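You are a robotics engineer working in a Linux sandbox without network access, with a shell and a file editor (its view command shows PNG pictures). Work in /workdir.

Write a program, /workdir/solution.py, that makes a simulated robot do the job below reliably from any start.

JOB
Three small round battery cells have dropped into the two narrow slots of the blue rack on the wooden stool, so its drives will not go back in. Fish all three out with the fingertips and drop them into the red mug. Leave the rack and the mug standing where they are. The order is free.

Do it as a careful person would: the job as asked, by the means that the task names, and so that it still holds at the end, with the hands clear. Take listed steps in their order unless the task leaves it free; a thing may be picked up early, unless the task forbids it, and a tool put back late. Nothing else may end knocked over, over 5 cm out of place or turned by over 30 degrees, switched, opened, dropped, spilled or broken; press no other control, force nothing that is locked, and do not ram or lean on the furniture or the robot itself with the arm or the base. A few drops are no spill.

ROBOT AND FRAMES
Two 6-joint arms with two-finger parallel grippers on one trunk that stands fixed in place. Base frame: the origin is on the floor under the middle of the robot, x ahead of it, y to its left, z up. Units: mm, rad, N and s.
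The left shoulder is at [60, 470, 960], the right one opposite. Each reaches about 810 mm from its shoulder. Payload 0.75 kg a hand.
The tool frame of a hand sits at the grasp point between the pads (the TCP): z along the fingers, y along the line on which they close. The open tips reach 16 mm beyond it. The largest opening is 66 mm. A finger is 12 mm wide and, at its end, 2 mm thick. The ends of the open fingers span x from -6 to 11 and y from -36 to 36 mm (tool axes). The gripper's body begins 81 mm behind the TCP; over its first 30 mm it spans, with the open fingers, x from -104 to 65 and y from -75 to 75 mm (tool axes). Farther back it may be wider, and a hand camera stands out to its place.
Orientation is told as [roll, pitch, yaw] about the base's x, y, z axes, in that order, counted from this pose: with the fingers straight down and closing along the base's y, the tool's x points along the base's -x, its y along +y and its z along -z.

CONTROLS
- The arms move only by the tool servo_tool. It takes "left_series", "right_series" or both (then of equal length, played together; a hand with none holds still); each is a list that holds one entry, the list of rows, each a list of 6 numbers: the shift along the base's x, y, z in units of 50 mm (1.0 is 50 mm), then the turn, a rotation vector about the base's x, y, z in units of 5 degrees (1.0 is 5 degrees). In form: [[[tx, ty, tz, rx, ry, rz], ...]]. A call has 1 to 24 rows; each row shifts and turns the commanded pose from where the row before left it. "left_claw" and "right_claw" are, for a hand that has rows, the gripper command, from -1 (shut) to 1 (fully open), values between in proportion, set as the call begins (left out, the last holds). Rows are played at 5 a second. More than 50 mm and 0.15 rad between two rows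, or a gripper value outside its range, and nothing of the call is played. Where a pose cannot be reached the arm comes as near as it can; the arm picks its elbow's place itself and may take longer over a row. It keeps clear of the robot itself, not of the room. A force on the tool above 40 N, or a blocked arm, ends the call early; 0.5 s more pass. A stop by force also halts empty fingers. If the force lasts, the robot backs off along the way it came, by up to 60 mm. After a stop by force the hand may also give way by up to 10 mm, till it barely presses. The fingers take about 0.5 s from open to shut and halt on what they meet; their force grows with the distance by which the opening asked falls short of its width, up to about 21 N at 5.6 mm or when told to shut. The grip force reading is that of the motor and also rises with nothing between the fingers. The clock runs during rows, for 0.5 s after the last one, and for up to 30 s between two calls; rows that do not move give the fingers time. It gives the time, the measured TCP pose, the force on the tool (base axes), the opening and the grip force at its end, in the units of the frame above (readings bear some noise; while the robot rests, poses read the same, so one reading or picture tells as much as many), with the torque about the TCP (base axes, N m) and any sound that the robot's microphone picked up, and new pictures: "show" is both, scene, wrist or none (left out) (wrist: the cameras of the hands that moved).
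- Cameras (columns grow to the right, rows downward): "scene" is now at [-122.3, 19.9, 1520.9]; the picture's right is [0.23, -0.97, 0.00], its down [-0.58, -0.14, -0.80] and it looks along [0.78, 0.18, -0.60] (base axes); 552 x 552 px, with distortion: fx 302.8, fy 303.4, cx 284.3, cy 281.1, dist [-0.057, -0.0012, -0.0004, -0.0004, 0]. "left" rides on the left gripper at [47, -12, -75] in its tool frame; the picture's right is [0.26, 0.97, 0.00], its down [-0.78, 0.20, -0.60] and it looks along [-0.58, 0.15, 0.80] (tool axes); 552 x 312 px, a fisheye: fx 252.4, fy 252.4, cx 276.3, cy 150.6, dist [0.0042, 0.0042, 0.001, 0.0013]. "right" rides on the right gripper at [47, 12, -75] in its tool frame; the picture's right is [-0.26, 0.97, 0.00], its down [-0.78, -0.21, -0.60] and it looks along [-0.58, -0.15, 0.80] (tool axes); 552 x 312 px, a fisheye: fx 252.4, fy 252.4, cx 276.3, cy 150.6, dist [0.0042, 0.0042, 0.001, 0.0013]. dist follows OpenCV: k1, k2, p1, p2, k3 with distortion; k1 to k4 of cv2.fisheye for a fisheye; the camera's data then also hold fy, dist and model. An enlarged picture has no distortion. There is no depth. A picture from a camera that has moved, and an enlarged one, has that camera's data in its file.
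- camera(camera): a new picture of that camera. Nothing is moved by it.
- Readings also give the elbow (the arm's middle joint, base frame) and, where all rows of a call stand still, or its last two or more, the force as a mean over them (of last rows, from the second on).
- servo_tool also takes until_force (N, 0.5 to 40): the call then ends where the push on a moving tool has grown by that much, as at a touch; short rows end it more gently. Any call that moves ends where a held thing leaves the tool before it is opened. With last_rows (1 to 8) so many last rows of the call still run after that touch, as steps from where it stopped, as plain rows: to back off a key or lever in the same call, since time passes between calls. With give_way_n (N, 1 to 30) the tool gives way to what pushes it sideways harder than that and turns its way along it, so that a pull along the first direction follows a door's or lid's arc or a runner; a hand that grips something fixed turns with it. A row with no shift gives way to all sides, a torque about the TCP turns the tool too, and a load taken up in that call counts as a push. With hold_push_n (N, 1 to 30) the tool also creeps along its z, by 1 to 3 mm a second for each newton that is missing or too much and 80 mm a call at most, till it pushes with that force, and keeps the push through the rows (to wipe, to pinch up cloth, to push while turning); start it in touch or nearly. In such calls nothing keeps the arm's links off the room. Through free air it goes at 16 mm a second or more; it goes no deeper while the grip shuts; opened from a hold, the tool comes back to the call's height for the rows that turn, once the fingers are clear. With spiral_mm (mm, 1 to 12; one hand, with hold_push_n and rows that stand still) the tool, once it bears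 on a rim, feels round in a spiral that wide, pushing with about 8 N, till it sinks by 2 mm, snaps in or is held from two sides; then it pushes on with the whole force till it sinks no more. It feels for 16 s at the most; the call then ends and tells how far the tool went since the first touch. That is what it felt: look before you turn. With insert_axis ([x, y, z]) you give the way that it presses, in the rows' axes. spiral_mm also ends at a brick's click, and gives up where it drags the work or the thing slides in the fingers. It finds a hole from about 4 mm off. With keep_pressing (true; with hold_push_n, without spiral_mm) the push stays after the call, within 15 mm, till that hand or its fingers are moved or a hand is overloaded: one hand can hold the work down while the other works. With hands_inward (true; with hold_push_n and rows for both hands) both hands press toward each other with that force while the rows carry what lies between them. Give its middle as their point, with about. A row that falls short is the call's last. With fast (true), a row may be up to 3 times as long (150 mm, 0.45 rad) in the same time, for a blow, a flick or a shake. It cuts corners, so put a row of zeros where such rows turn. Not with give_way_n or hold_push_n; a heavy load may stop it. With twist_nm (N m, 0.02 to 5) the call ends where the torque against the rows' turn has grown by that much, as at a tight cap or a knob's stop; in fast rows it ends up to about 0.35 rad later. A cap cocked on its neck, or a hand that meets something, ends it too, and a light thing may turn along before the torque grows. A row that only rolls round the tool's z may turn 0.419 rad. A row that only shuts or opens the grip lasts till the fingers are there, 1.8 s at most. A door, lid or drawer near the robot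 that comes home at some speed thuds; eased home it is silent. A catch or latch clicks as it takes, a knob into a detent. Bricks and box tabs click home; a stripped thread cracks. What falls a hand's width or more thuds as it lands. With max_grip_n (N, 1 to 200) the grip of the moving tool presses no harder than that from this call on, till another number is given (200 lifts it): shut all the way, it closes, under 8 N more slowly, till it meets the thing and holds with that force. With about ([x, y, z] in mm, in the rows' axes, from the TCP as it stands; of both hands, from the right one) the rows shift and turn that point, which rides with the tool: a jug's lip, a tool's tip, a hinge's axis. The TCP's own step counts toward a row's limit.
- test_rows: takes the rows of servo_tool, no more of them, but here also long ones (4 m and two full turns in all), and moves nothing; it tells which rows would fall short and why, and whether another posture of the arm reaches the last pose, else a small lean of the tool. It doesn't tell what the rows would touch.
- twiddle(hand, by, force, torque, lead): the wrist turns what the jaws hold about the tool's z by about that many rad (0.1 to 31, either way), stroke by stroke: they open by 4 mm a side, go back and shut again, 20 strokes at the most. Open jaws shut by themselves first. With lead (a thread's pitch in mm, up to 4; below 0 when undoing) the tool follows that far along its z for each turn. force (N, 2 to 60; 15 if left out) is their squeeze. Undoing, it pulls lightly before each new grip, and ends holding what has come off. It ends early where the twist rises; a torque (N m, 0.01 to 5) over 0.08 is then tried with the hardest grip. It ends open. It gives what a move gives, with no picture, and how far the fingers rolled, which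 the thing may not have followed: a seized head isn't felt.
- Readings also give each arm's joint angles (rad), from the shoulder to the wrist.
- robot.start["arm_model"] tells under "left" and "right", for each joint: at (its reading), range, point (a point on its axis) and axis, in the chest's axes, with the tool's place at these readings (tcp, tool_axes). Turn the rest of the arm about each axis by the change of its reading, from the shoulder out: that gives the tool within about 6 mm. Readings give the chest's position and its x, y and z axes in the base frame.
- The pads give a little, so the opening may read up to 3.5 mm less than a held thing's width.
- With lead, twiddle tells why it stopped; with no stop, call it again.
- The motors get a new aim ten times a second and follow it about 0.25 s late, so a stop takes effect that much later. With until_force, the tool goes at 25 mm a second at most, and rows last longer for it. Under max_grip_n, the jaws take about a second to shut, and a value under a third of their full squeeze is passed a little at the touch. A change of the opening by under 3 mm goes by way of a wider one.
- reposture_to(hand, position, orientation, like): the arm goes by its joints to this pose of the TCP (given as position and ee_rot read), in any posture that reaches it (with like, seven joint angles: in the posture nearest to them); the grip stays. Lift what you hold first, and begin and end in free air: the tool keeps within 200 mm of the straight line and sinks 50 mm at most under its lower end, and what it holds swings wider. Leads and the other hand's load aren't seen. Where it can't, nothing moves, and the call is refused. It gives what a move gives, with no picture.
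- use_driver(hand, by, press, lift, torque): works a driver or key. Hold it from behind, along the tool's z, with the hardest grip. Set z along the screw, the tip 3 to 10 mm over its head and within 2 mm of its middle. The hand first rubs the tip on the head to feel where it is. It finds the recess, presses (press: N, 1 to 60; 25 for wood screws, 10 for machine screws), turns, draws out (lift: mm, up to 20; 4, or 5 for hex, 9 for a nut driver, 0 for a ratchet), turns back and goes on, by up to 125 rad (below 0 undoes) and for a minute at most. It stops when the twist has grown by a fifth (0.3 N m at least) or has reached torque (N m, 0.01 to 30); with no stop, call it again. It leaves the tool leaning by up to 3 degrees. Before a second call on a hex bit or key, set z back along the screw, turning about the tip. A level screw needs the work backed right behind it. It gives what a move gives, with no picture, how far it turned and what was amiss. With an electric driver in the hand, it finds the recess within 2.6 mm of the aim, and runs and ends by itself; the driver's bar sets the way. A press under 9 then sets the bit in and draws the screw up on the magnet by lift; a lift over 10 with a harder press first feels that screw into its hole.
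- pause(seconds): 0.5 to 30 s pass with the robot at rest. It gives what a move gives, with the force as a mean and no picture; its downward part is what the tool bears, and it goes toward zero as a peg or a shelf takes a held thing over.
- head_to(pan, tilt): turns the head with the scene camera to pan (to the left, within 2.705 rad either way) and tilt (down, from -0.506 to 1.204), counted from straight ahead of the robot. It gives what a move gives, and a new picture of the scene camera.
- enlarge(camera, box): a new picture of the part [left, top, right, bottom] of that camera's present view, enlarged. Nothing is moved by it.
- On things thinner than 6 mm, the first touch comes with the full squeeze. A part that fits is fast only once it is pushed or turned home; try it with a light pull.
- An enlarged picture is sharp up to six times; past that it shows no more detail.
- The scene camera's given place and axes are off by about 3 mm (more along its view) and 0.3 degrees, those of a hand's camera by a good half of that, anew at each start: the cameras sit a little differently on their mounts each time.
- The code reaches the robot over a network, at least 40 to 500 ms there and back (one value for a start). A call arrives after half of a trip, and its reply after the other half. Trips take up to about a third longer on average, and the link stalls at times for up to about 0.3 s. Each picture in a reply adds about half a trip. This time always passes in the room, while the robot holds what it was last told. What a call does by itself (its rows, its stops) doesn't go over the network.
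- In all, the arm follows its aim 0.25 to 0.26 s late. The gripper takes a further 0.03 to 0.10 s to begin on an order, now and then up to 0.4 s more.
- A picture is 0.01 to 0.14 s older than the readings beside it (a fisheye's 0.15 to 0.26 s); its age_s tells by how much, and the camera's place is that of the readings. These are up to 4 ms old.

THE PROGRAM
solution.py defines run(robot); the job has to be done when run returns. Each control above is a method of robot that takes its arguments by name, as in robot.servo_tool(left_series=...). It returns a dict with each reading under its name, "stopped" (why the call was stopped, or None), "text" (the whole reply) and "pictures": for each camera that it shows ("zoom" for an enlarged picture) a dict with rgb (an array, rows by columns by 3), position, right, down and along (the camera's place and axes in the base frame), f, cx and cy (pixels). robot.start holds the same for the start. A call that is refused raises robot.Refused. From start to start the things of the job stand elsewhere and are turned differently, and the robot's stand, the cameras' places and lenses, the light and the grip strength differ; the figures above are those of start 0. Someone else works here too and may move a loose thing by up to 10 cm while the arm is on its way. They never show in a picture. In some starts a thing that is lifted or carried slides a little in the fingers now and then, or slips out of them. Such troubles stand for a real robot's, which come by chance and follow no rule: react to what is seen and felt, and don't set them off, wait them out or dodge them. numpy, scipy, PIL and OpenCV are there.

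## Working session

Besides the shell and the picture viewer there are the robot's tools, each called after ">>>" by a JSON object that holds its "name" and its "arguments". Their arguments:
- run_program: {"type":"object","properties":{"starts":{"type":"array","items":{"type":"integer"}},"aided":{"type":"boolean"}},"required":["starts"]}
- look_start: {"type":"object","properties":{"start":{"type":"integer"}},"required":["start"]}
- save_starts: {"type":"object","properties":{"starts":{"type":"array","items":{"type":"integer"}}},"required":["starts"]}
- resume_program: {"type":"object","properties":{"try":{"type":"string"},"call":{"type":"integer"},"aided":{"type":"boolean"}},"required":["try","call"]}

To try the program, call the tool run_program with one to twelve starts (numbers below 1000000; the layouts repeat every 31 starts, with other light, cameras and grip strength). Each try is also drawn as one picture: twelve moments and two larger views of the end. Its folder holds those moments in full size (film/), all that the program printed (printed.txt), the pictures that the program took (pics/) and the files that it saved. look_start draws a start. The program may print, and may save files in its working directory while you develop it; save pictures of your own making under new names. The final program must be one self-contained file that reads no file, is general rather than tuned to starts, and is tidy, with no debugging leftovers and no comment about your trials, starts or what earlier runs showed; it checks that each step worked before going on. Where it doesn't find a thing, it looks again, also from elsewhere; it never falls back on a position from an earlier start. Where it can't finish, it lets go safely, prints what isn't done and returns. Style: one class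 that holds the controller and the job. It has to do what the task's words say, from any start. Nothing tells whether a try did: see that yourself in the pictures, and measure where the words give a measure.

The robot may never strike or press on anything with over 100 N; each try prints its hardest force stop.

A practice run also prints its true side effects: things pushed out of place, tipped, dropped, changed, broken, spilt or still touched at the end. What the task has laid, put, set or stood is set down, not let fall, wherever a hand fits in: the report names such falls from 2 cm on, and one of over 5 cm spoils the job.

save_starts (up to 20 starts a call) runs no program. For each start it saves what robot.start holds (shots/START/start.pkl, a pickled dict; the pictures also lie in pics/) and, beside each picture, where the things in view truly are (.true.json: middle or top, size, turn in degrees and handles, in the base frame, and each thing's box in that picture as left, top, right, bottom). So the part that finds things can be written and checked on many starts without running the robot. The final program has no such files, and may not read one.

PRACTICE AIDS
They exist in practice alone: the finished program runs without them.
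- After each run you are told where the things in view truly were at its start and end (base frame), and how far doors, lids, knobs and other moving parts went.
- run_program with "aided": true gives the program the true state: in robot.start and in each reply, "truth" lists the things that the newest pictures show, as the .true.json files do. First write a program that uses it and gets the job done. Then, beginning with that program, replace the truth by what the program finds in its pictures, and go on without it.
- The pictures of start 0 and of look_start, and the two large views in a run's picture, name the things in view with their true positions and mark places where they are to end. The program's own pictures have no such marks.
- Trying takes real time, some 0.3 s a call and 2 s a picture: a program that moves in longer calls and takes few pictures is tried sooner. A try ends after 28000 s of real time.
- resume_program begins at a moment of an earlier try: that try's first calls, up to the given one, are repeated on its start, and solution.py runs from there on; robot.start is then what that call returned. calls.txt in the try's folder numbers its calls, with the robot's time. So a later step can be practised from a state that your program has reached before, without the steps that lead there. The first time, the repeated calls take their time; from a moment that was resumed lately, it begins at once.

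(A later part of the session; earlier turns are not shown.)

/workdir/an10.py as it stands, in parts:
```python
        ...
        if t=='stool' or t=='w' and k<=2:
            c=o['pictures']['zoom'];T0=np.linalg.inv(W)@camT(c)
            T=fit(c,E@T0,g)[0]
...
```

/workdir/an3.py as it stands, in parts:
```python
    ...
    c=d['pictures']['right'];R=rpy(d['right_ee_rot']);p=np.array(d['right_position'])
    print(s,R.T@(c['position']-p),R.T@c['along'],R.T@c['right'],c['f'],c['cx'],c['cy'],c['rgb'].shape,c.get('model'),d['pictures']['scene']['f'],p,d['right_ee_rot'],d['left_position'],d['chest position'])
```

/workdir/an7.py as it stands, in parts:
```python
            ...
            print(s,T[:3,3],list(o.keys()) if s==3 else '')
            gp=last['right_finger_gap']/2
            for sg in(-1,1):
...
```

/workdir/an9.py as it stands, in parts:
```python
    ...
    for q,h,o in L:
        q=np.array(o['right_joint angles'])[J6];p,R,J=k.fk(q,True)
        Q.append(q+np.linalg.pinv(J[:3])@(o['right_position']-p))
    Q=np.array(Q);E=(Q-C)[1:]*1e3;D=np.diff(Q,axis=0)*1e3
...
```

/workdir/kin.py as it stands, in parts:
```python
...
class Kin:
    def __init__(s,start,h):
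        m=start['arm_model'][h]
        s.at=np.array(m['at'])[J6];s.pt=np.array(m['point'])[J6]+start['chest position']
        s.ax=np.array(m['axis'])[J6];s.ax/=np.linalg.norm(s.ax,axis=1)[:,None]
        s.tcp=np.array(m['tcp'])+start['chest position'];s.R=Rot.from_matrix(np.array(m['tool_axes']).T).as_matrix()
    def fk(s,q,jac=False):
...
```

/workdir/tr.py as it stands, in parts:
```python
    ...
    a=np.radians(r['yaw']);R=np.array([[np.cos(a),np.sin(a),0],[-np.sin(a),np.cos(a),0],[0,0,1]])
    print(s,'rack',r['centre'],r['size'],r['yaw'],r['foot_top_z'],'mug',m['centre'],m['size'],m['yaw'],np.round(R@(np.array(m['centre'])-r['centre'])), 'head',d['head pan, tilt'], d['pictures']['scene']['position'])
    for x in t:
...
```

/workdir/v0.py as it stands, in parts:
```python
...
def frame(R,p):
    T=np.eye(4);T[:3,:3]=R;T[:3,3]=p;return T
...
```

View /tmp/a.png

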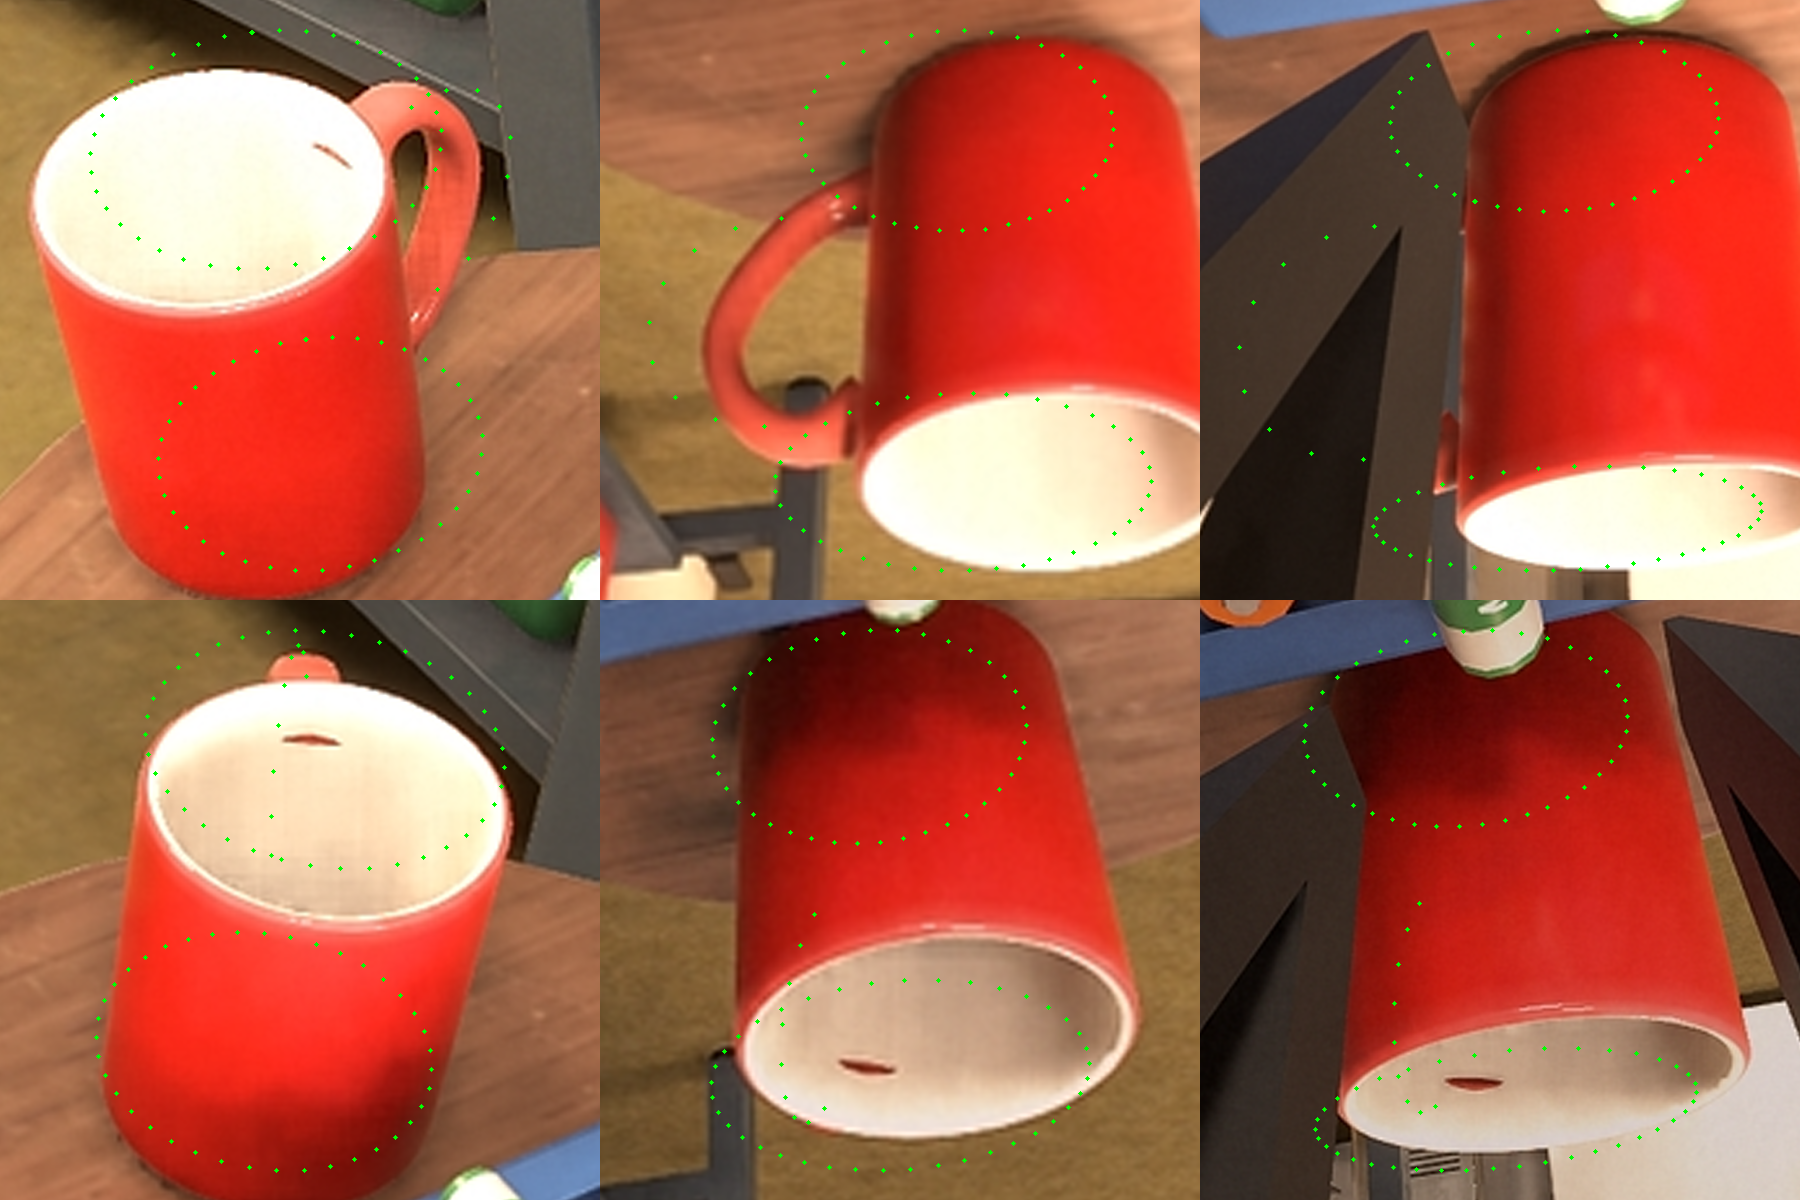

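```bash
cd /workdir; cat > main.py <<'E'
"""Fish three cells out of the blue rack and drop them into the red mug.

The rack's outline is fitted in every picture and serves as the ruler: it tells
where the cells and the mug are, and where the hand truly is. Units are mm, rad
and s; a pose is a 4 x 4 matrix in the base frame.
"""
from itertools import product
from types import SimpleNamespace

import cv2
import numpy as np
from scipy.spatial.transform import Rotation

# The rack's frame lies in the middle of its underside, x along the slots.
RACK_HALF = np.array([67.5, 62.5, 22.5])
RACK_TOP = 45.0
RACK_ROUNDING = 4.2
SLOT_HALF = np.array([53.35, 15.35])
SLOT_Y = 30.0
SLOT_FLOOR = 6.0
MUG_RADIUS = 39.0
MUG_HEIGHT = 95.0
MUG_WALL = 4.0
CELL_RADIUS = 7.0
CELL_HALF = 24.5
CELL_COUNT = 3

FULL_GAP = 66.0
TIP = np.array([1.9, 0.0, 16.0])    # midway between the fingertips, tool frame
JOINTS = [0, 1, 3, 4, 5, 6]         # the six that move, of the seven readings
# Friction leaves a joint this far off its command after it rose / after it fell.
JOINT_LAG = np.array([[-2, 5, 1, 0, -1, 0], [3, 46, 13, 0, 3, 0]]) * 1e-3
LEAST_ELBOW = 0.70                  # any straighter, and friction reads as a collision
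LEAST_WRIST = 0.08                  # keeps the wrist off its singular posture
UP = np.array([0.0, 0.0, 1.0])


# ---------------------------------------------------------------- geometry

def unit(v):
    return v / (np.linalg.norm(v, axis=-1, keepdims=True) + 1e-12)


def pose_of(rotation=np.eye(3), position=(0, 0, 0)):
    pose = np.eye(4)
    pose[:3, :3], pose[:3, 3] = rotation, position
    return pose


def turn(vector):
    return cv2.Rodrigues(np.asarray(vector, float))[0]


def shifted(pose, by):
    return pose_of(pose[:3, :3], pose[:3, 3] + by)


def nudged(pose, step):
    """The pose shifted by step[:3] and turned by step[3:] about its origin."""
    return pose_of(turn(step[3:]) @ pose[:3, :3], pose[:3, 3] + step[:3])


def step_between(start, goal):
    rotation = Rotation.from_matrix(goal[:3, :3] @ start[:3, :3].T)
    return np.r_[goal[:3, 3] - start[:3, 3], rotation.as_rotvec()]


def to_world(pose, points):
    return points @ pose[:3, :3].T + pose[:3, 3]


def to_local(pose, points):
    return (points - pose[:3, 3]) @ pose[:3, :3]


def heading(azimuth):
    return np.stack([np.cos(azimuth), np.sin(azimuth), np.zeros_like(azimuth)], -1)


def leaning(azimuth, lean):
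    """Tool axes with the fingers leaning from straight down toward an azimuth."""
    return turn(UP * azimuth) @ turn([0, np.pi - lean, 0])


def tips_at(rotation, point):
    return pose_of(rotation, point - rotation @ TIP)


def box_distance(excess):
    """Signed distance of points that exceed a box's half sizes by so much."""
    return np.linalg.norm(np.maximum(excess, 0), axis=-1) + np.minimum(excess.max(-1), 0)


# ------------------------------------------------------------------ shapes

def rack_distance(points):
    """Signed distance from the rack, in its frame."""
    x, y, z = np.moveaxis(points, -1, 0)
    block = box_distance(np.abs(points - UP * RACK_HALF) - RACK_HALF)
    to_wall = np.minimum(SLOT_HALF[0] - np.abs(x), SLOT_HALF[1] - np.abs(np.abs(y) - SLOT_Y))
    in_slot = np.minimum(np.hypot(to_wall, np.maximum(z - RACK_TOP, 0)), z - SLOT_FLOOR)
    return np.where(to_wall > 0, in_slot, np.maximum(block, to_wall))


def handle_points():
    angle = np.linspace(-1.4, 1.4, 11)
    return np.c_[43 + 29 * np.cos(angle), 0 * angle, 52 + 28 * np.sin(angle)]


def mug_distance(points):
    """Signed distance from the mug's wall and handle, in its frame (x to the handle)."""
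    x, y, z = np.moveaxis(points, -1, 0)
    across = np.abs(np.hypot(x, y) - MUG_RADIUS + MUG_WALL / 2) - MUG_WALL / 2
    wall = box_distance(np.stack([across, z - MUG_HEIGHT], -1))
    ring = np.maximum(np.hypot(x - 43, z - 52) - 34, MUG_RADIUS - x)
    return np.minimum(wall, box_distance(np.stack([ring, np.abs(y) - 8], -1)))


def cell_distance(cell, points):
    offset = points - cell.centre
    along = offset @ cell.axis
    across = np.linalg.norm(offset - along[..., None] * cell.axis, axis=-1)
    return box_distance(np.stack([across - CELL_RADIUS, np.abs(along) - CELL_HALF], -1))


def cell_points(centre, axis):
    """Points on the side of a cell."""
    first = unit(np.cross(axis, [0.3, 0.9, 0.1]))
    ring = heading(np.arange(8) * np.pi / 4)[:, :2] @ [first, np.cross(axis, first)]
    spine = centre + np.outer(np.linspace(-CELL_HALF, CELL_HALF, 5), axis)
    return (spine[:, None] + CELL_RADIUS * ring).reshape(-1, 3)


def finger_point(gap, side, back, across, outward):
    """A point of a wedge-shaped finger; across (x) and outward (y) run from 0 to 1."""
    x = -3.0 - 0.345 * back + across * (9.8 + 0.545 * back)
    y = gap / 2 + 0.095 * back + outward * (2.0 + 0.345 * back)
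    return np.array([x, side * y, TIP[2] - back])


def finger_points(gap, side):
    stations = product((0, 3, 6, 10, 14, 19, 25, 32, 42, 55), (0, 0.5, 1), (0, 1))
    wedge = [finger_point(gap, side, *station) for station in stations]
    root = [[x, side * (gap / 2 + y), -52] for x in (-29, 31) for y in (7, 18, 29)]
    return np.vstack([wedge, root])


def hand_points(gap):
    """Points on both fingers, their rail, the camera and the bracket opposite it."""
    rail = list(product((-25, 25), np.linspace(-75, 75, 7), (-74,)))
    camera = list(product((47, 68), (-21, 0, 21), (-75, -98)))
    bracket = list(product((-104, -65), (-25, 0, 25), (-81, -111)))
    return np.vstack([finger_points(gap, -1), finger_points(gap, 1), rail, camera, bracket])


# An outline lists (point, tangent, outward normal, kind of edge) as seen from eye.

def rack_outline(eye):
    axes, outline = np.eye(3), []
    for y, sign, (a, count) in product((-SLOT_Y, SLOT_Y), (-1, 1), ((0, 16), (1, 8))):
        middle = np.array([0, y, RACK_TOP]) + sign * SLOT_HALF[1 - a] * axes[1 - a]
        for t in np.linspace(3 - SLOT_HALF[a], SLOT_HALF[a] - 3, count):
            outline.append((middle + t * axes[a], axes[a], -sign * axes[1 - a], "slot"))
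    core = np.diag(RACK_HALF - RACK_ROUNDING)
    for a, first, second in product(range(3), (-1, 1), (-1, 1)):
        b, c = (a + 1) % 3, (a + 2) % 3
        middle = UP * RACK_HALF + first * core[b] + second * core[c]
        normal = unit(np.cross(axes[a], middle - eye))
        normal *= np.sign(normal[b] * first)
        if normal[c] * second > 0:
            for t in np.linspace(-0.9, 0.9, 14 if a < 2 else 5):
                outline.append((middle + t * core[a] + RACK_ROUNDING * normal, axes[a], normal, "blue"))
    return outline


def mug_outline(eye):
    facing = np.arctan2(eye[1], eye[0])
    spread = np.arccos(min(MUG_RADIUS / np.hypot(eye[0], eye[1]), 0.95))
    outline = []
    for out, z in product(heading(facing + np.array([-spread, spread])), np.linspace(14, 88, 14)):
        outline.append((MUG_RADIUS * out + z * UP, UP, out, "red"))
    for out in heading(facing + spread * np.linspace(-0.85, 0.85, 20)):
        rim = (MUG_RADIUS - 1.5) * out + (MUG_HEIGHT - 0.5) * UP
        outline.append((rim, np.cross(UP, out), UP, "red"))
    return outline


def finger_outline(gap):
    outline = []
    for side in (-1, 1):
        inward = np.array([0.0, -side, 0.0])
        edges = (((0, 0.1, 0), (0, 0.9, 0), inward), ((2, 0, 0), (25, 0, 0), inward),
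                 ((2, 1, 1), (25, 1, 1), np.array([1.0, 0.0, 0.0])))
        for first, last, normal in edges:
            start, end = finger_point(gap, side, *first), finger_point(gap, side, *last)
            outline += [(p, unit(end - start), normal, "dark") for p in np.linspace(start, end, 10)]
    return outline


# ---------------------------------------------------------------- pictures

def make_view(picture):
    """A picture with its camera and the colour measures that tell things apart."""
    rgb = cv2.GaussianBlur(picture["rgb"].astype(np.float32), (0, 0), 1.0)
    r, g, b = cv2.split(rgb)
    axes = np.c_[picture["right"], picture["down"], picture["along"]]
    return SimpleNamespace(
        pose=pose_of(Rotation.from_matrix(axes).as_matrix(), picture["position"]),
        f=picture["f"], centre=np.array([picture["cx"], picture["cy"]]), rgb=rgb,
        blue=(b - np.maximum(r, g)) / (rgb.max(2) + 10),
        red=(r - np.maximum(g, b)) / (rgb.max(2) + 10),
        usable=np.ones(r.shape, np.float32))


def project(view, points):
    local = to_local(view.pose, points)
    return view.f * local[..., :2] / np.maximum(local[..., 2:], 1.0) + view.centre


def rays_through(view, pixels):
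    plane = (pixels - view.centre) / view.f
    return unit(plane @ view.pose[:3, :2].T + view.pose[:3, 2])


def sample(image, pixels):
    """Bilinear values at a 2-D array of pixels; zero outside the picture."""
    parts = np.array_split(pixels.astype(np.float32), 1 + len(pixels) // 30000)
    return np.concatenate([cv2.remap(image, part, None, cv2.INTER_LINEAR) for part in parts])


def hull_mask(view, points, margin):
    hull = cv2.convexHull(np.clip(project(view, points), -9000, 9000).astype(np.int32))
    mask = cv2.fillConvexPoly(np.zeros(view.usable.shape, np.uint8), hull, 1)
    return cv2.polylines(mask, [hull], True, 1, 2 * margin) > 0


def find_edges(view, pixels, normals, kinds, reach):
    """Look along each normal for its kind of edge; gives offsets and which were found."""
    steps = np.arange(-reach - 3, reach + 4.0)
    lines = pixels[:, None] + normals[:, None] * steps[:, None]
    rgb, blue, red, usable = (sample(x, lines) for x in (view.rgb, view.blue, view.red, view.usable))
    light = np.sqrt(rgb.mean(2))
    inner, outer = np.s_[:, :-6], np.s_[:, 6:]
    measures = {
        "slot": (2 * light, (blue[inner] > 0.08) & (blue[outer] > 0.12)),
        "blue": ((rgb[..., 2] - rgb[..., 0]) / 8, (blue[inner] > 0.08) & (blue[outer] < 0.03)),
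        "red": ((rgb[..., 0] - 1.3 * rgb[..., 1]) / 8, (red[inner] > 0.42) & (red[outer] < 0.45)),
        "dark": (-2.5 * light, (light[inner] < 11) & (red[inner] < 0.4)),
    }
    strength = np.zeros((len(pixels), len(steps) - 6))
    for kind, (value, plausible) in measures.items():
        rows = kinds == kind
        strength[rows] = ((value[:, 2:-4] - value[:, 4:-2]) * plausible)[rows]
    strength *= (usable[inner] > 0.99) & (usable[outer] > 0.99)
    steps = steps[3:-3]
    favour = np.sqrt(np.maximum(strength, 0)) * np.exp(-0.3 * (steps / reach) ** 2)
    best = np.clip(favour.argmax(1), 1, len(steps) - 2)
    before, peak, after = (strength[np.arange(len(best)), best + k] for k in (-1, 0, 1))
    fraction = (after - before) / np.maximum(4 * peak - 2 * before - 2 * after, 1e-6)
    return steps[best] + np.clip(fraction, -1, 1), peak > 1


def fit_outline(view, outline, pose, spread, reaches, tolerance=1.2):
    """Move a shape, by about `spread` per axis, until its outline lies on the picture's edges.

    Gives the pose, the share of the visible outline that fits and that count of points.
    """
    spread, change = np.asarray(spread, float), np.zeros(6)
    for reach in reaches:
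        now = nudged(pose, change * spread)
        points, tangents, outward, kinds = map(np.array, zip(*outline(to_local(now, view.pose[:3, 3]))))
        pixels = project(view, to_world(now, points))
        along = project(view, to_world(now, points + tangents)) - pixels
        away = project(view, to_world(now, points + outward)) - pixels
        normals = unit(along[:, ::-1] * [1, -1])
        normals *= np.sign((away * normals).sum(1))[:, None]
        offsets, found = find_edges(view, pixels, normals, kinds, reach)

        def misses(at):
            moved = project(view, to_world(nudged(pose, at * spread), points)) - pixels
            return ((moved * normals).sum(1) - offsets)[found]

        scale = reach / 6
        for _ in range(6):
            miss = misses(change)
            slope = np.array([misses(change + 1e-3 * e) - miss for e in np.eye(6)]) * 1e3
            weighted = slope / (scale ** 2 + miss ** 2)
            change = change - np.linalg.solve(weighted @ slope.T + np.eye(6), weighted @ miss + change)
    count = int((np.abs(misses(change)) < tolerance).sum())
    visible = (sample(view.usable, pixels[None]) > 0.99).sum()
    return nudged(pose, change * spread), count / max(visible, 1), count


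def cast_on_rack(eye, rays):
    """For rays in the rack's frame: how far they go, and masks for top, slot and side."""
    rays = np.where(np.abs(rays) < 1e-9, -1e-9, rays)
    low, high = ((UP * RACK_HALF + sign * RACK_HALF - eye) / rays for sign in (-1, 1))
    entry = np.minimum(low, high).max(-1)
    hit = (entry > 0) & (entry < np.maximum(low, high).min(-1))
    x, y, z = np.moveaxis(eye + entry[..., None] * rays, -1, 0)
    flat = RACK_HALF - RACK_ROUNDING / 2
    top = hit & (z > RACK_TOP - 0.01) & (np.abs(x) < flat[0]) & (np.abs(y) < flat[1])
    slot = top & (np.abs(x) < SLOT_HALF[0]) & (np.abs(np.abs(y) - SLOT_Y) < SLOT_HALF[1])
    far_walls = np.stack([np.sign(rays[..., 0]) * SLOT_HALF[0],
                          np.sign(rays[..., 1]) * SLOT_HALF[1] + np.sign(y) * SLOT_Y,
                          np.full(x.shape, SLOT_FLOOR)], -1)
    depth = np.where(hit, entry, eye[2] / np.maximum(-rays[..., 2], 1e-3))
    depth = np.where(slot, ((far_walls - eye) / rays).min(-1), depth)
    return depth.astype(np.float32), top & ~slot, slot, hit & ~top


def cell_support(view, centres, axes, rows):
    """For trial cells: the area (mm2) that looks like a cell less what does not, and the area seen."""
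    toward = unit(view.pose[:3, 3] - centres)
    cosine = (toward * axes).sum(1, keepdims=True)
    across = unit(np.cross(axes, toward))
    basis = np.stack([axes * np.where(cosine < 0, -1, 1), across, np.cross(across, axes)], 1)
    columns = rows // 2
    u, v = (x.ravel() for x in np.meshgrid((2 * np.arange(rows) + 1) / rows - 1,
                                           (2 * np.arange(columns) + 1) / columns - 1))
    side = np.c_[u * CELL_HALF, v * CELL_RADIUS, np.sqrt(1 - v * v) * CELL_RADIUS]
    index = np.arange(len(side) // 4)
    disc = heading(2.4 * index)[:, :2] * np.sqrt((index + 0.5) / len(index))[:, None]
    cap = np.c_[np.full(len(index), CELL_HALF), CELL_RADIUS * disc]
    areas = np.hstack([
        np.sqrt(np.maximum(1 - cosine ** 2, 0)) * np.full(len(side), 4 * CELL_HALF * CELL_RADIUS / len(side)),
        np.abs(cosine) * np.full(len(cap), np.pi * CELL_RADIUS ** 2 / len(cap))])
    points = centres[:, None] + np.vstack([side, cap]) @ basis
    pixels = project(view, points)
    ahead = sample(view.depth, pixels) - np.linalg.norm(points - view.pose[:3, 3], axis=-1)
    support = areas * np.clip(1 + ahead / 2, 0, 1) * sample(view.foreign, pixels)
    return support.sum(1), np.abs(support).sum(1)


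def resting_cells(level, states):
    """Centres and axes of cells whose lowest point is at level; a state is x, y, tilt, azimuth."""
    x, y, tilt, azimuth = states.T
    z = level + CELL_HALF * np.abs(np.cos(tilt)) + CELL_RADIUS * np.abs(np.sin(tilt))
    return np.c_[x, y, z], heading(azimuth) * np.sin(tilt)[:, None] + np.outer(np.cos(tilt), UP)


class CellJob:
    """The controller of both arms, and the job."""

    def __init__(self, robot):
        self.robot = robot
        self.reading = robot.start
        self.scene = robot.start["pictures"]["scene"]
        self.arms = [self.make_arm(name) for name in ("right", "left")]
        self.rack = self.mug = self.seat = None
        self.cells = []
        self.delivered = 0

    # ------------------------------------------------------------ kinematics

    def make_arm(self, name):
        model = self.reading["arm_model"][name]
        chest = pose_of(np.transpose(self.reading["chest axes"]), self.reading["chest position"])
        tool_axes = Rotation.from_matrix(chest[:3, :3] @ np.transpose(model["tool_axes"])).as_matrix()
        arm = SimpleNamespace(
            name=name, zero=np.array(model["at"])[JOINTS], limits=np.array(model["range"])[JOINTS],
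            pivots=to_world(chest, np.array(model["point"])[JOINTS]),
            axes=unit(np.array(model["axis"])[JOINTS] @ chest[:3, :3].T),
            tool=pose_of(tool_axes, to_world(chest, np.array(model["tcp"]))),
            lag=JOINT_LAG.copy(), command=None, in_step=False,
            # How the true arm differs from the read one: six joint offsets and a shift.
            bias=np.zeros(9), doubt=np.diag([0.015, 0.02, 0.03, 0.04, 0.04, 0.03, 4, 4, 4]) ** 2)
        camera = make_view(self.reading["pictures"][name]).pose
        arm.mount = np.linalg.inv(arm.tool) @ camera
        return arm

    @staticmethod
    def forward(arm, joints):
        """The tool's pose and its Jacobian at these joint angles."""
        link, axes, pivots = np.eye(4), [], []
        for axis, pivot, angle in zip(arm.axes, arm.pivots, joints - arm.zero):
            axes.append(link[:3, :3] @ axis)
            pivots.append(to_world(link, pivot))
            rotation = turn(axis * angle)
            link = link @ pose_of(rotation, pivot - rotation @ pivot)
        pose = link @ arm.tool
        return pose, np.hstack([np.cross(axes, pose[:3, 3] - pivots), axes]).T

    def joints(self, arm):
        """The joint readings, sharpened by the finer reading of the tool's position."""
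        joints = np.array(self.reading[arm.name + "_joint angles"])[JOINTS]
        pose, jacobian = self.forward(arm, joints)
        return joints + np.linalg.pinv(jacobian[:3]) @ (self.reading[arm.name + "_position"] - pose[:3, 3])

    def pose(self, arm):
        """Where the tool truly is, as far as the pictures have told."""
        return shifted(self.forward(arm, self.joints(arm) + arm.bias[:6])[0], arm.bias[6:])

    def gap(self, arm):
        return self.reading[arm.name + "_finger_gap"]

    def solve(self, arm, goal, near=None):
        """Joint readings that put the true tool at goal, or None if it is out of reach."""
        if near is None:
            near = np.array([self.azimuth(arm, goal[:3, 3]) * arm.axes[0, 2], 0.7, 1.2, 0, 0.8, 0])
        joints = near + arm.bias[:6]
        for _ in range(40):
            pose, jacobian = self.forward(arm, joints)
            error = step_between(shifted(pose, arm.bias[6:]), goal)
            if np.abs(error * [1, 1, 1, 200, 200, 200]).max() < 0.01:
                return joints - arm.bias[:6]
            change = np.linalg.lstsq(jacobian, error, rcond=None)[0]
            joints = joints + change * min(1, 0.3 / np.abs(change).max())
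        return None

    def reaches(self, arm, goal):
        joints = self.solve(arm, goal)
        return (joints is not None and joints[2] >= LEAST_ELBOW and joints[4] >= LEAST_WRIST
                and np.all(joints > arm.limits[:, 0] + 0.02) and np.all(joints < arm.limits[:, 1] - 0.02))

    @staticmethod
    def within_span(arm, positions, directions):
        """A quick test of reach: is the wrist near enough to the shoulder?"""
        shoulder, elbow, wrist = arm.pivots[[1, 2, 4]]
        forearm = turn(arm.axes[2] * (LEAST_ELBOW + arm.bias[2] - arm.zero[2])) @ (wrist - elbow)
        wrists = positions - arm.bias[6:] - np.linalg.norm(arm.tool[:3, 3] - wrist) * directions
        return np.linalg.norm(wrists - shoulder, axis=-1) < np.linalg.norm(elbow + forearm - shoulder)

    @staticmethod
    def azimuth(arm, point):
        offset = point - arm.bias[6:] - arm.pivots[1]
        return np.arctan2(offset[1], offset[0])

    def learn_pose(self, arm, seen, noise):
        """Take a tool pose that a picture showed into the arm's bias (a Kalman step)."""
        arm.doubt = arm.doubt + np.diag([0.002] * 6 + [1.0] * 3) ** 2
        slope = np.hstack([self.forward(arm, self.joints(arm) + arm.bias[:6])[1], np.eye(6, 3)])
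        gain = arm.doubt @ slope.T @ np.linalg.inv(slope @ arm.doubt @ slope.T + np.diag(noise) ** 2)
        before = arm.bias
        for _ in range(3):
            arm.bias = before + gain @ (step_between(self.pose(arm), seen) + slope @ (arm.bias - before))
        arm.doubt = arm.doubt - gain @ slope @ arm.doubt

    # ---------------------------------------------------------------- motion

    def play(self, arm, rows, gap=None):
        """Send rows (mm and rad); False if the robot cut them short."""
        rows = (np.array(rows) / np.r_[[50] * 3, [np.radians(5)] * 3]).tolist()
        claw = {} if gap is None else {arm.name + "_claw": float(np.clip(2 * gap / FULL_GAP - 1, -1, 1))}
        for first in range(0, len(rows), 24):
            self.reading = self.robot.servo_tool(**{arm.name + "_series": [rows[first:first + 24]]}, **claw)
            if self.reading["stopped"] or "out of reach" in self.reading["text"]:
                arm.command, arm.in_step = self.joints(arm), False
                return False
        return True

    def grip(self, arm, gap):
        self.play(arm, np.zeros((3, 6)), gap)

    def move(self, arm, goals, speed=150, gap=None):
        """Lead the true tool straight through the goals, with each joint's friction allowed for."""
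        start, target = self.pose(arm), self.joints(arm)
        turned_at, lag = target, target - arm.command
        side, moved = np.zeros(6, int), np.zeros(6, bool)
        commands = [arm.command]
        for goal in goals:
            step = step_between(start, goal)
            length = max(np.linalg.norm(step[:3]), 250 * np.linalg.norm(step[3:]))
            count = 1 + int(length / (0.2 * speed))
            for share in np.arange(1, count + 1) / count:
                last, target = target, self.solve(arm, nudged(start, step * share), target)
                if target is None:
                    raise RuntimeError(f"the {arm.name} arm has no way to its goal")
                moving = np.abs(target - turned_at) > 0.001
                side = np.where(moving, target < turned_at, side)
                lag = np.where(moving, arm.lag[side, range(6)], lag)
                turned_at, moved = np.where(moving, target, turned_at), moved | moving
                if np.abs(last - lag - commands[-1]).max() > 0.01:
                    commands.append(last - lag)
                commands.append(target - lag)
            start = goal
        rows = []
        for first, second in zip(commands, commands[1:]):
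            step = step_between(self.forward(arm, first)[0], self.forward(arm, second)[0])
            parts = 1 + int(max(np.linalg.norm(step[:3]) / 48, np.linalg.norm(step[3:]) / 0.14))
            rows += [step / parts] * parts
        arm.command = commands[-1]
        if not self.play(arm, rows + [np.zeros(6)], gap):
            raise RuntimeError(f"the {arm.name} arm was stopped on its way")
        miss = np.clip(self.joints(arm) - target, -0.02, 0.02)
        arm.lag[side, range(6)] += 0.5 * miss * moved

    def settle(self, arm, goal, tolerance, speed=60):
        """Move to goal, and correct until the fingertips are within tolerance (tool axes)."""
        for _ in range(5):
            self.move(arm, [goal], speed)
            if np.all(np.abs(to_local(goal, to_world(self.pose(arm), TIP)) - TIP) < tolerance):
                return True
        return False

    def park(self, arm):
        """Take a hand back, out of the head's sight; a joint move makes its command known again."""
        azimuth = 0.72 * arm.axes[0, 2]
        goal = tips_at(leaning(azimuth, 0.2), arm.pivots[1] + 320 * heading(azimuth) + 90 * UP)
        if arm.in_step:
            self.move(arm, [goal], 220)
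            return
        joints = self.solve(arm, goal)
        read = self.forward(arm, joints)[0]
        angles = Rotation.from_matrix(read[:3, :3] @ leaning(0, 0).T).as_euler("xyz")
        self.reading = self.robot.reposture_to(hand=arm.name, position=read[:3, 3].tolist(),
                                               orientation=angles.tolist(), like=np.insert(joints, 2, 0).tolist())
        arm.command, arm.in_step, arm.lag = joints, True, JOINT_LAG.copy()

    # --------------------------------------------------------------- looking

    def scene_zoom(self, point, radius):
        """An enlarged head picture of what lies within radius of a point."""
        camera = self.scene
        offset = point - camera["position"]
        depth = offset @ camera["along"]
        plane = np.array([offset @ camera["right"], offset @ camera["down"]]) / depth
        plane *= 1 + camera.get("dist", [0])[0] * (plane @ plane)
        middle, half = camera["f"] * plane + [camera["cx"], camera["cy"]], camera["f"] * radius / depth
        size = np.array(camera["rgb"].shape[1::-1])
        half = int(min(half, size.min() // 2))
        middle = np.clip(middle.astype(int), half, size - half)
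        box = np.r_[middle - half, middle + half].tolist()
        return make_view(self.robot.enlarge(camera="scene", box=box)["pictures"]["zoom"])

    def hand_zoom(self, arm):
        """An undistorted picture from a hand, placed where the hand is believed to be."""
        height, width = self.robot.start["pictures"][arm.name]["rgb"].shape[:2]
        box = [(width - height) // 2, 0, (width + height) // 2, height]
        view = make_view(self.robot.enlarge(camera=arm.name, box=box)["pictures"]["zoom"])
        view.pose = self.pose(arm) @ arm.mount
        return view

    def mask_fingers(self, arm, view):
        for side in (-1, 1):
            view.usable[hull_mask(view, to_world(self.pose(arm), finger_points(self.gap(arm), side)), 3)] = 0

    def calibrate_camera(self, arm, view):
        """Find from the fingertips' outline how the camera sits on the hand."""
        tool, outline = self.pose(arm), finger_outline(self.gap(arm))
        seen, share, _ = fit_outline(view, lambda eye: outline, tool, [3, 3, 3, 0, 0, 0], (18, 12, 8, 4, 3))
        if share < 0.55:
            return False
        arm.mount = np.linalg.inv(seen) @ view.pose
        view.pose = tool @ arm.mount
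        return True

    def locate_hand(self, arm, view):
        """Find from the rack's outline where the hand truly is."""
        for reaches in ((12, 8, 5, 4), (50, 35, 25, 15, 10, 6, 4, 4), (90, 70, 50, 35, 25, 15, 10, 6, 4, 4)):
            seen, share, count = fit_outline(view, rack_outline, self.rack, [15] * 3 + [0.05] * 3, reaches)
            if share > 0.65 and count >= 35:
                view.pose = self.rack @ np.linalg.inv(seen) @ view.pose
                self.learn_pose(arm, view.pose @ np.linalg.inv(arm.mount), [0.2] * 3 + [0.002] * 3)
                return True
        return False

    def find_rack(self):
        """Try the blue patches of the head's picture, turning the head if none is the rack."""
        for head in (self.reading["head pan, tilt"], (0, 0.85), (0.6, 0.7), (-0.6, 0.7), (0, 0.4)):
            self.reading = self.robot.head_to(pan=head[0], tilt=head[1])
            self.scene = self.reading["pictures"]["scene"]
            whole = make_view(self.scene)
            _, _, stats, middles = cv2.connectedComponentsWithStats((whole.blue > 0.18).astype(np.uint8))
            for label in 1 + np.argsort(-stats[1:, cv2.CC_STAT_AREA])[:4]:
                ray = rays_through(whole, middles[label])
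                area = 4 * RACK_HALF[0] * (RACK_HALF[1] * abs(ray[2]) + 1.2 * RACK_HALF[2] * np.hypot(*ray[:2]))
                distance = whole.f * np.sqrt(area / stats[label, cv2.CC_STAT_AREA] / (ray @ whole.pose[:3, 2]) ** 3)
                if distance < 1600 and self.fit_rack_near(whole.pose[:3, 3] + distance * ray):
                    return
        raise RuntimeError("the rack is not to be seen")

    def fit_rack_near(self, point):
        view = self.scene_zoom(point, 170)
        patches, _ = cv2.findContours((view.blue > 0.18).astype(np.uint8), cv2.RETR_EXTERNAL, cv2.CHAIN_APPROX_SIMPLE)
        patch = cv2.moments(cv2.convexHull(max(patches, key=cv2.contourArea))) if patches else {"m00": 0}
        if patch["m00"] < 1000:
            return False
        eye = view.pose[:3, 3]
        ray = rays_through(view, np.array([patch["m10"], patch["m01"]]) / patch["m00"])
        sight = ray * np.linalg.norm(point - eye)
        corners = np.array(list(product((-1, 1), repeat=3))) * (RACK_HALF - 1)
        fits = []
        for yaw in np.radians(np.arange(-90, 90, 15)):
            rotation = turn(UP * yaw)
            shape = cv2.convexHull(project(view, eye + sight + corners @ rotation.T).astype(np.float32))
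            middle = eye + sight * np.sqrt(cv2.contourArea(shape) / patch["m00"])
            fits.append(fit_outline(view, rack_outline, pose_of(rotation, middle - UP * RACK_HALF),
                                    [30, 30, 30, 0, 0, 0.15], (20, 12, 6, 4, 3)))
        pose, share, count = max(fits, key=lambda fit: fit[2])
        if share > 0.6 and count > 80:
            self.rack = pose
            return True
        return False

    def find_mug(self, view):
        """The mug's pose on the rack's table, as a head picture shows it, or None."""
        grid = np.array(list(product(range(-300, 301, 6), range(-300, 301, 6), (0,)))) + self.rack[:3, 3]
        eye = view.pose[:3, 3] - self.rack[:3, 3]
        facing = np.arctan2(eye[1], eye[0])
        wall = [MUG_RADIUS * heading(facing + a) + z * UP for a in np.linspace(-1.1, 1.1, 5) for z in (12, 50, 88)]
        mouth = [22 * heading(a) + MUG_HEIGHT * UP for a in np.arange(6.0)]
        red = (view.red > 0.5).astype(np.float32)
        pale = ((view.red < 0.22) & (view.blue < 0.05) & (view.rgb.min(2) > 80)).astype(np.float32)
        score = (sample(red, project(view, grid[:, None] + wall)).sum(1)
                 + sample(pale, project(view, grid[:, None] + mouth)).sum(1))
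        guess = pose_of(position=grid[score.argmax()])
        pose, _, count = fit_outline(view, mug_outline, guess, [15, 15, 0, 0, 0, 0], (14, 8, 5, 4), 2)
        if count < 22:
            return None
        handle = np.where(hull_mask(view, self.mug_points(pose), 2), 0, np.sign(view.red - 0.42)).astype(np.float32)
        poses = [nudged(pose, np.r_[0, 0, 0, 0, 0, yaw]) for yaw in np.radians(np.arange(0, 360, 5))]
        pixels = project(view, np.array([to_world(trial, handle_points()) for trial in poses]))
        return poses[sample(cv2.blur(handle, (7, 7)), pixels).sum(1).argmax()]

    @staticmethod
    def mug_points(pose):
        ring = MUG_RADIUS * heading(np.arange(24) * np.pi / 12)
        return to_world(pose, np.vstack([ring, ring + MUG_HEIGHT * UP]))

    def off_wood(self, view):
        """How far each pixel's hue is from that of the seat right round the rack."""
        logs = np.log(view.rgb + 5)
        hue = logs[..., :2] - logs[..., 1:]
        ring = project(view, to_world(self.rack, 100 * heading(np.arange(0, 6.28, 0.03))))[None]
        bare = (sample(view.usable, ring) > 0.99) & (sample(view.blue, ring) < 0) & (sample(view.red, ring) < 0.45)
        if bare.sum() < 10:
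            return None
        return np.linalg.norm(hue - np.median(sample(hue, ring)[bare], axis=0), axis=-1)

    def find_seat(self, view):
        """The stool's seat: the disc round the rack that holds most wood and least else."""
        steps = np.arange(-400, 401, 5)
        grid = np.stack([*np.meshgrid(steps, steps), np.zeros((len(steps),) * 2)], -1) + self.rack[:3, 3]
        wood = np.where(self.off_wood(view) < 0.15, 1, -3).astype(np.float32)
        wood[(view.blue > 0.1) | (view.red > 0.45) | hull_mask(view, self.mug_points(self.mug), 2)] = 0
        plan = sample(wood, project(view, grid))
        best = -np.inf
        for cells in range(22, 50):
            disc = cv2.getStructuringElement(cv2.MORPH_ELLIPSE, (2 * cells + 1,) * 2).astype(np.float32)
            score = cv2.filter2D(plan, -1, disc, borderType=cv2.BORDER_CONSTANT)
            score[np.linalg.norm(grid - self.rack[:3, 3], axis=-1) > 5 * cells] = -np.inf
            if score.max() > best:
                best = score.max()
                self.seat = SimpleNamespace(centre=grid.reshape(-1, 3)[score.argmax()], radius=5 * cells)

    def mark_foreign(self, view, with_seat=True):
        """Mark pixels that are neither rack nor seat with 1, those that are with -1, the unsure with 0."""
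        height, width = view.usable.shape
        rays = rays_through(view, np.stack(np.meshgrid(np.arange(width), np.arange(height)), -1))
        eye = view.pose[:3, 3]
        view.depth, top, slot, side = cast_on_rack(to_local(self.rack, eye), rays @ self.rack[:3, :3])
        foreign = np.zeros((height, width), np.float32)
        off_wood = self.off_wood(view) if with_seat else None
        if off_wood is not None:
            reach = np.linalg.norm(eye + view.depth[..., None] * rays - self.seat.centre, axis=-1)
            foreign = np.clip((off_wood - 0.2) / 0.06, -1, np.where(reach < self.seat.radius - 5, 1, 0))
            foreign[cv2.dilate((view.red > 0.58).astype(np.uint8), np.ones((5, 5))) > 0] = 0
            foreign[hull_mask(view, self.mug_points(self.mug), 3)] = 0
            handle = to_world(self.mug, handle_points())
            thickness = 22 * view.f / np.linalg.norm(handle[5] - eye)
            mask = cv2.polylines(np.zeros((height, width), np.uint8), [project(view, handle).astype(np.int32)],
                                 False, 1, int(thickness))
            foreign[mask > 0] = 0
            foreign[cv2.dilate((top | slot | side).astype(np.uint8), np.ones((5, 5))) > 0] = 0
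        foreign[side] = -1.0 * (view.blue[side] > 0.15)
        for part in (top, slot):
            seen = view.blue[part & (view.usable > 0) & (view.blue > 0.05)]
            if len(seen) > 50:
                foreign[part] = np.clip(2 - 4.5 * view.blue[part] / np.median(seen), -1, 1)
        view.foreign = (foreign * view.usable).astype(np.float32)

    def rate_cells(self, views, level, states, rows):
        """How well resting cells agree with the views, and how much of them is seen."""
        centres, axes = resting_cells(self.rack[2, 3] + level, states)
        support, seen = np.sum([cell_support(view, centres, axes, rows) for view in views], axis=0)
        core = np.linspace(CELL_RADIUS - CELL_HALF, CELL_HALF - CELL_RADIUS, 5)
        room = rack_distance(to_local(self.rack, centres[:, None] + core[:, None] * axes[:, None])).min(1)
        possible = room > CELL_RADIUS - 2
        if level == RACK_TOP:
            possible &= np.all(np.abs(to_local(self.rack, centres)[:, :2]) < RACK_HALF[:2], axis=1)
            possible &= room < CELL_RADIUS + 2
        return np.where(possible, support, -np.inf), seen

    def refine_cell(self, views, level, state, freedom):
        """Climb to the state that agrees best with the views."""
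        moves = np.array(list(product(*[(0, -step, step) if step else (0,) for step in freedom])))
        for scale in (1, 1, 1, 0.5, 0.5, 0.5, 0.25, 0.25, 0.12, 0.12):
            trials = state + scale * moves
            support, seen = self.rate_cells(views, level, trials, 36)
            best = support.argmax()
            state = trials[best]
        centres, axes = resting_cells(self.rack[2, 3] + level, state[None])
        return SimpleNamespace(centre=centres[0], axis=axes[0], level=level, state=state, freedom=freedom,
                               support=support[best], share=support[best] / max(seen[best], 1))

    def find_cells(self, views):
        """Explain the foreign patches of the views by cells that stand, lie or lean."""
        attitudes = (([0], [0], (2, 2, 0, 0), 1.0),
                     ([90], range(0, 360, 15), (2, 2, 0, 0.1), 1.0),
                     ([20, 40, 60, 75], range(0, 360, 30), (2, 2, 0.1, 0.15), 0.88))
        cells = []
        while len(cells) < CELL_COUNT:
            eyes, rays = self.foreign_rays(views)
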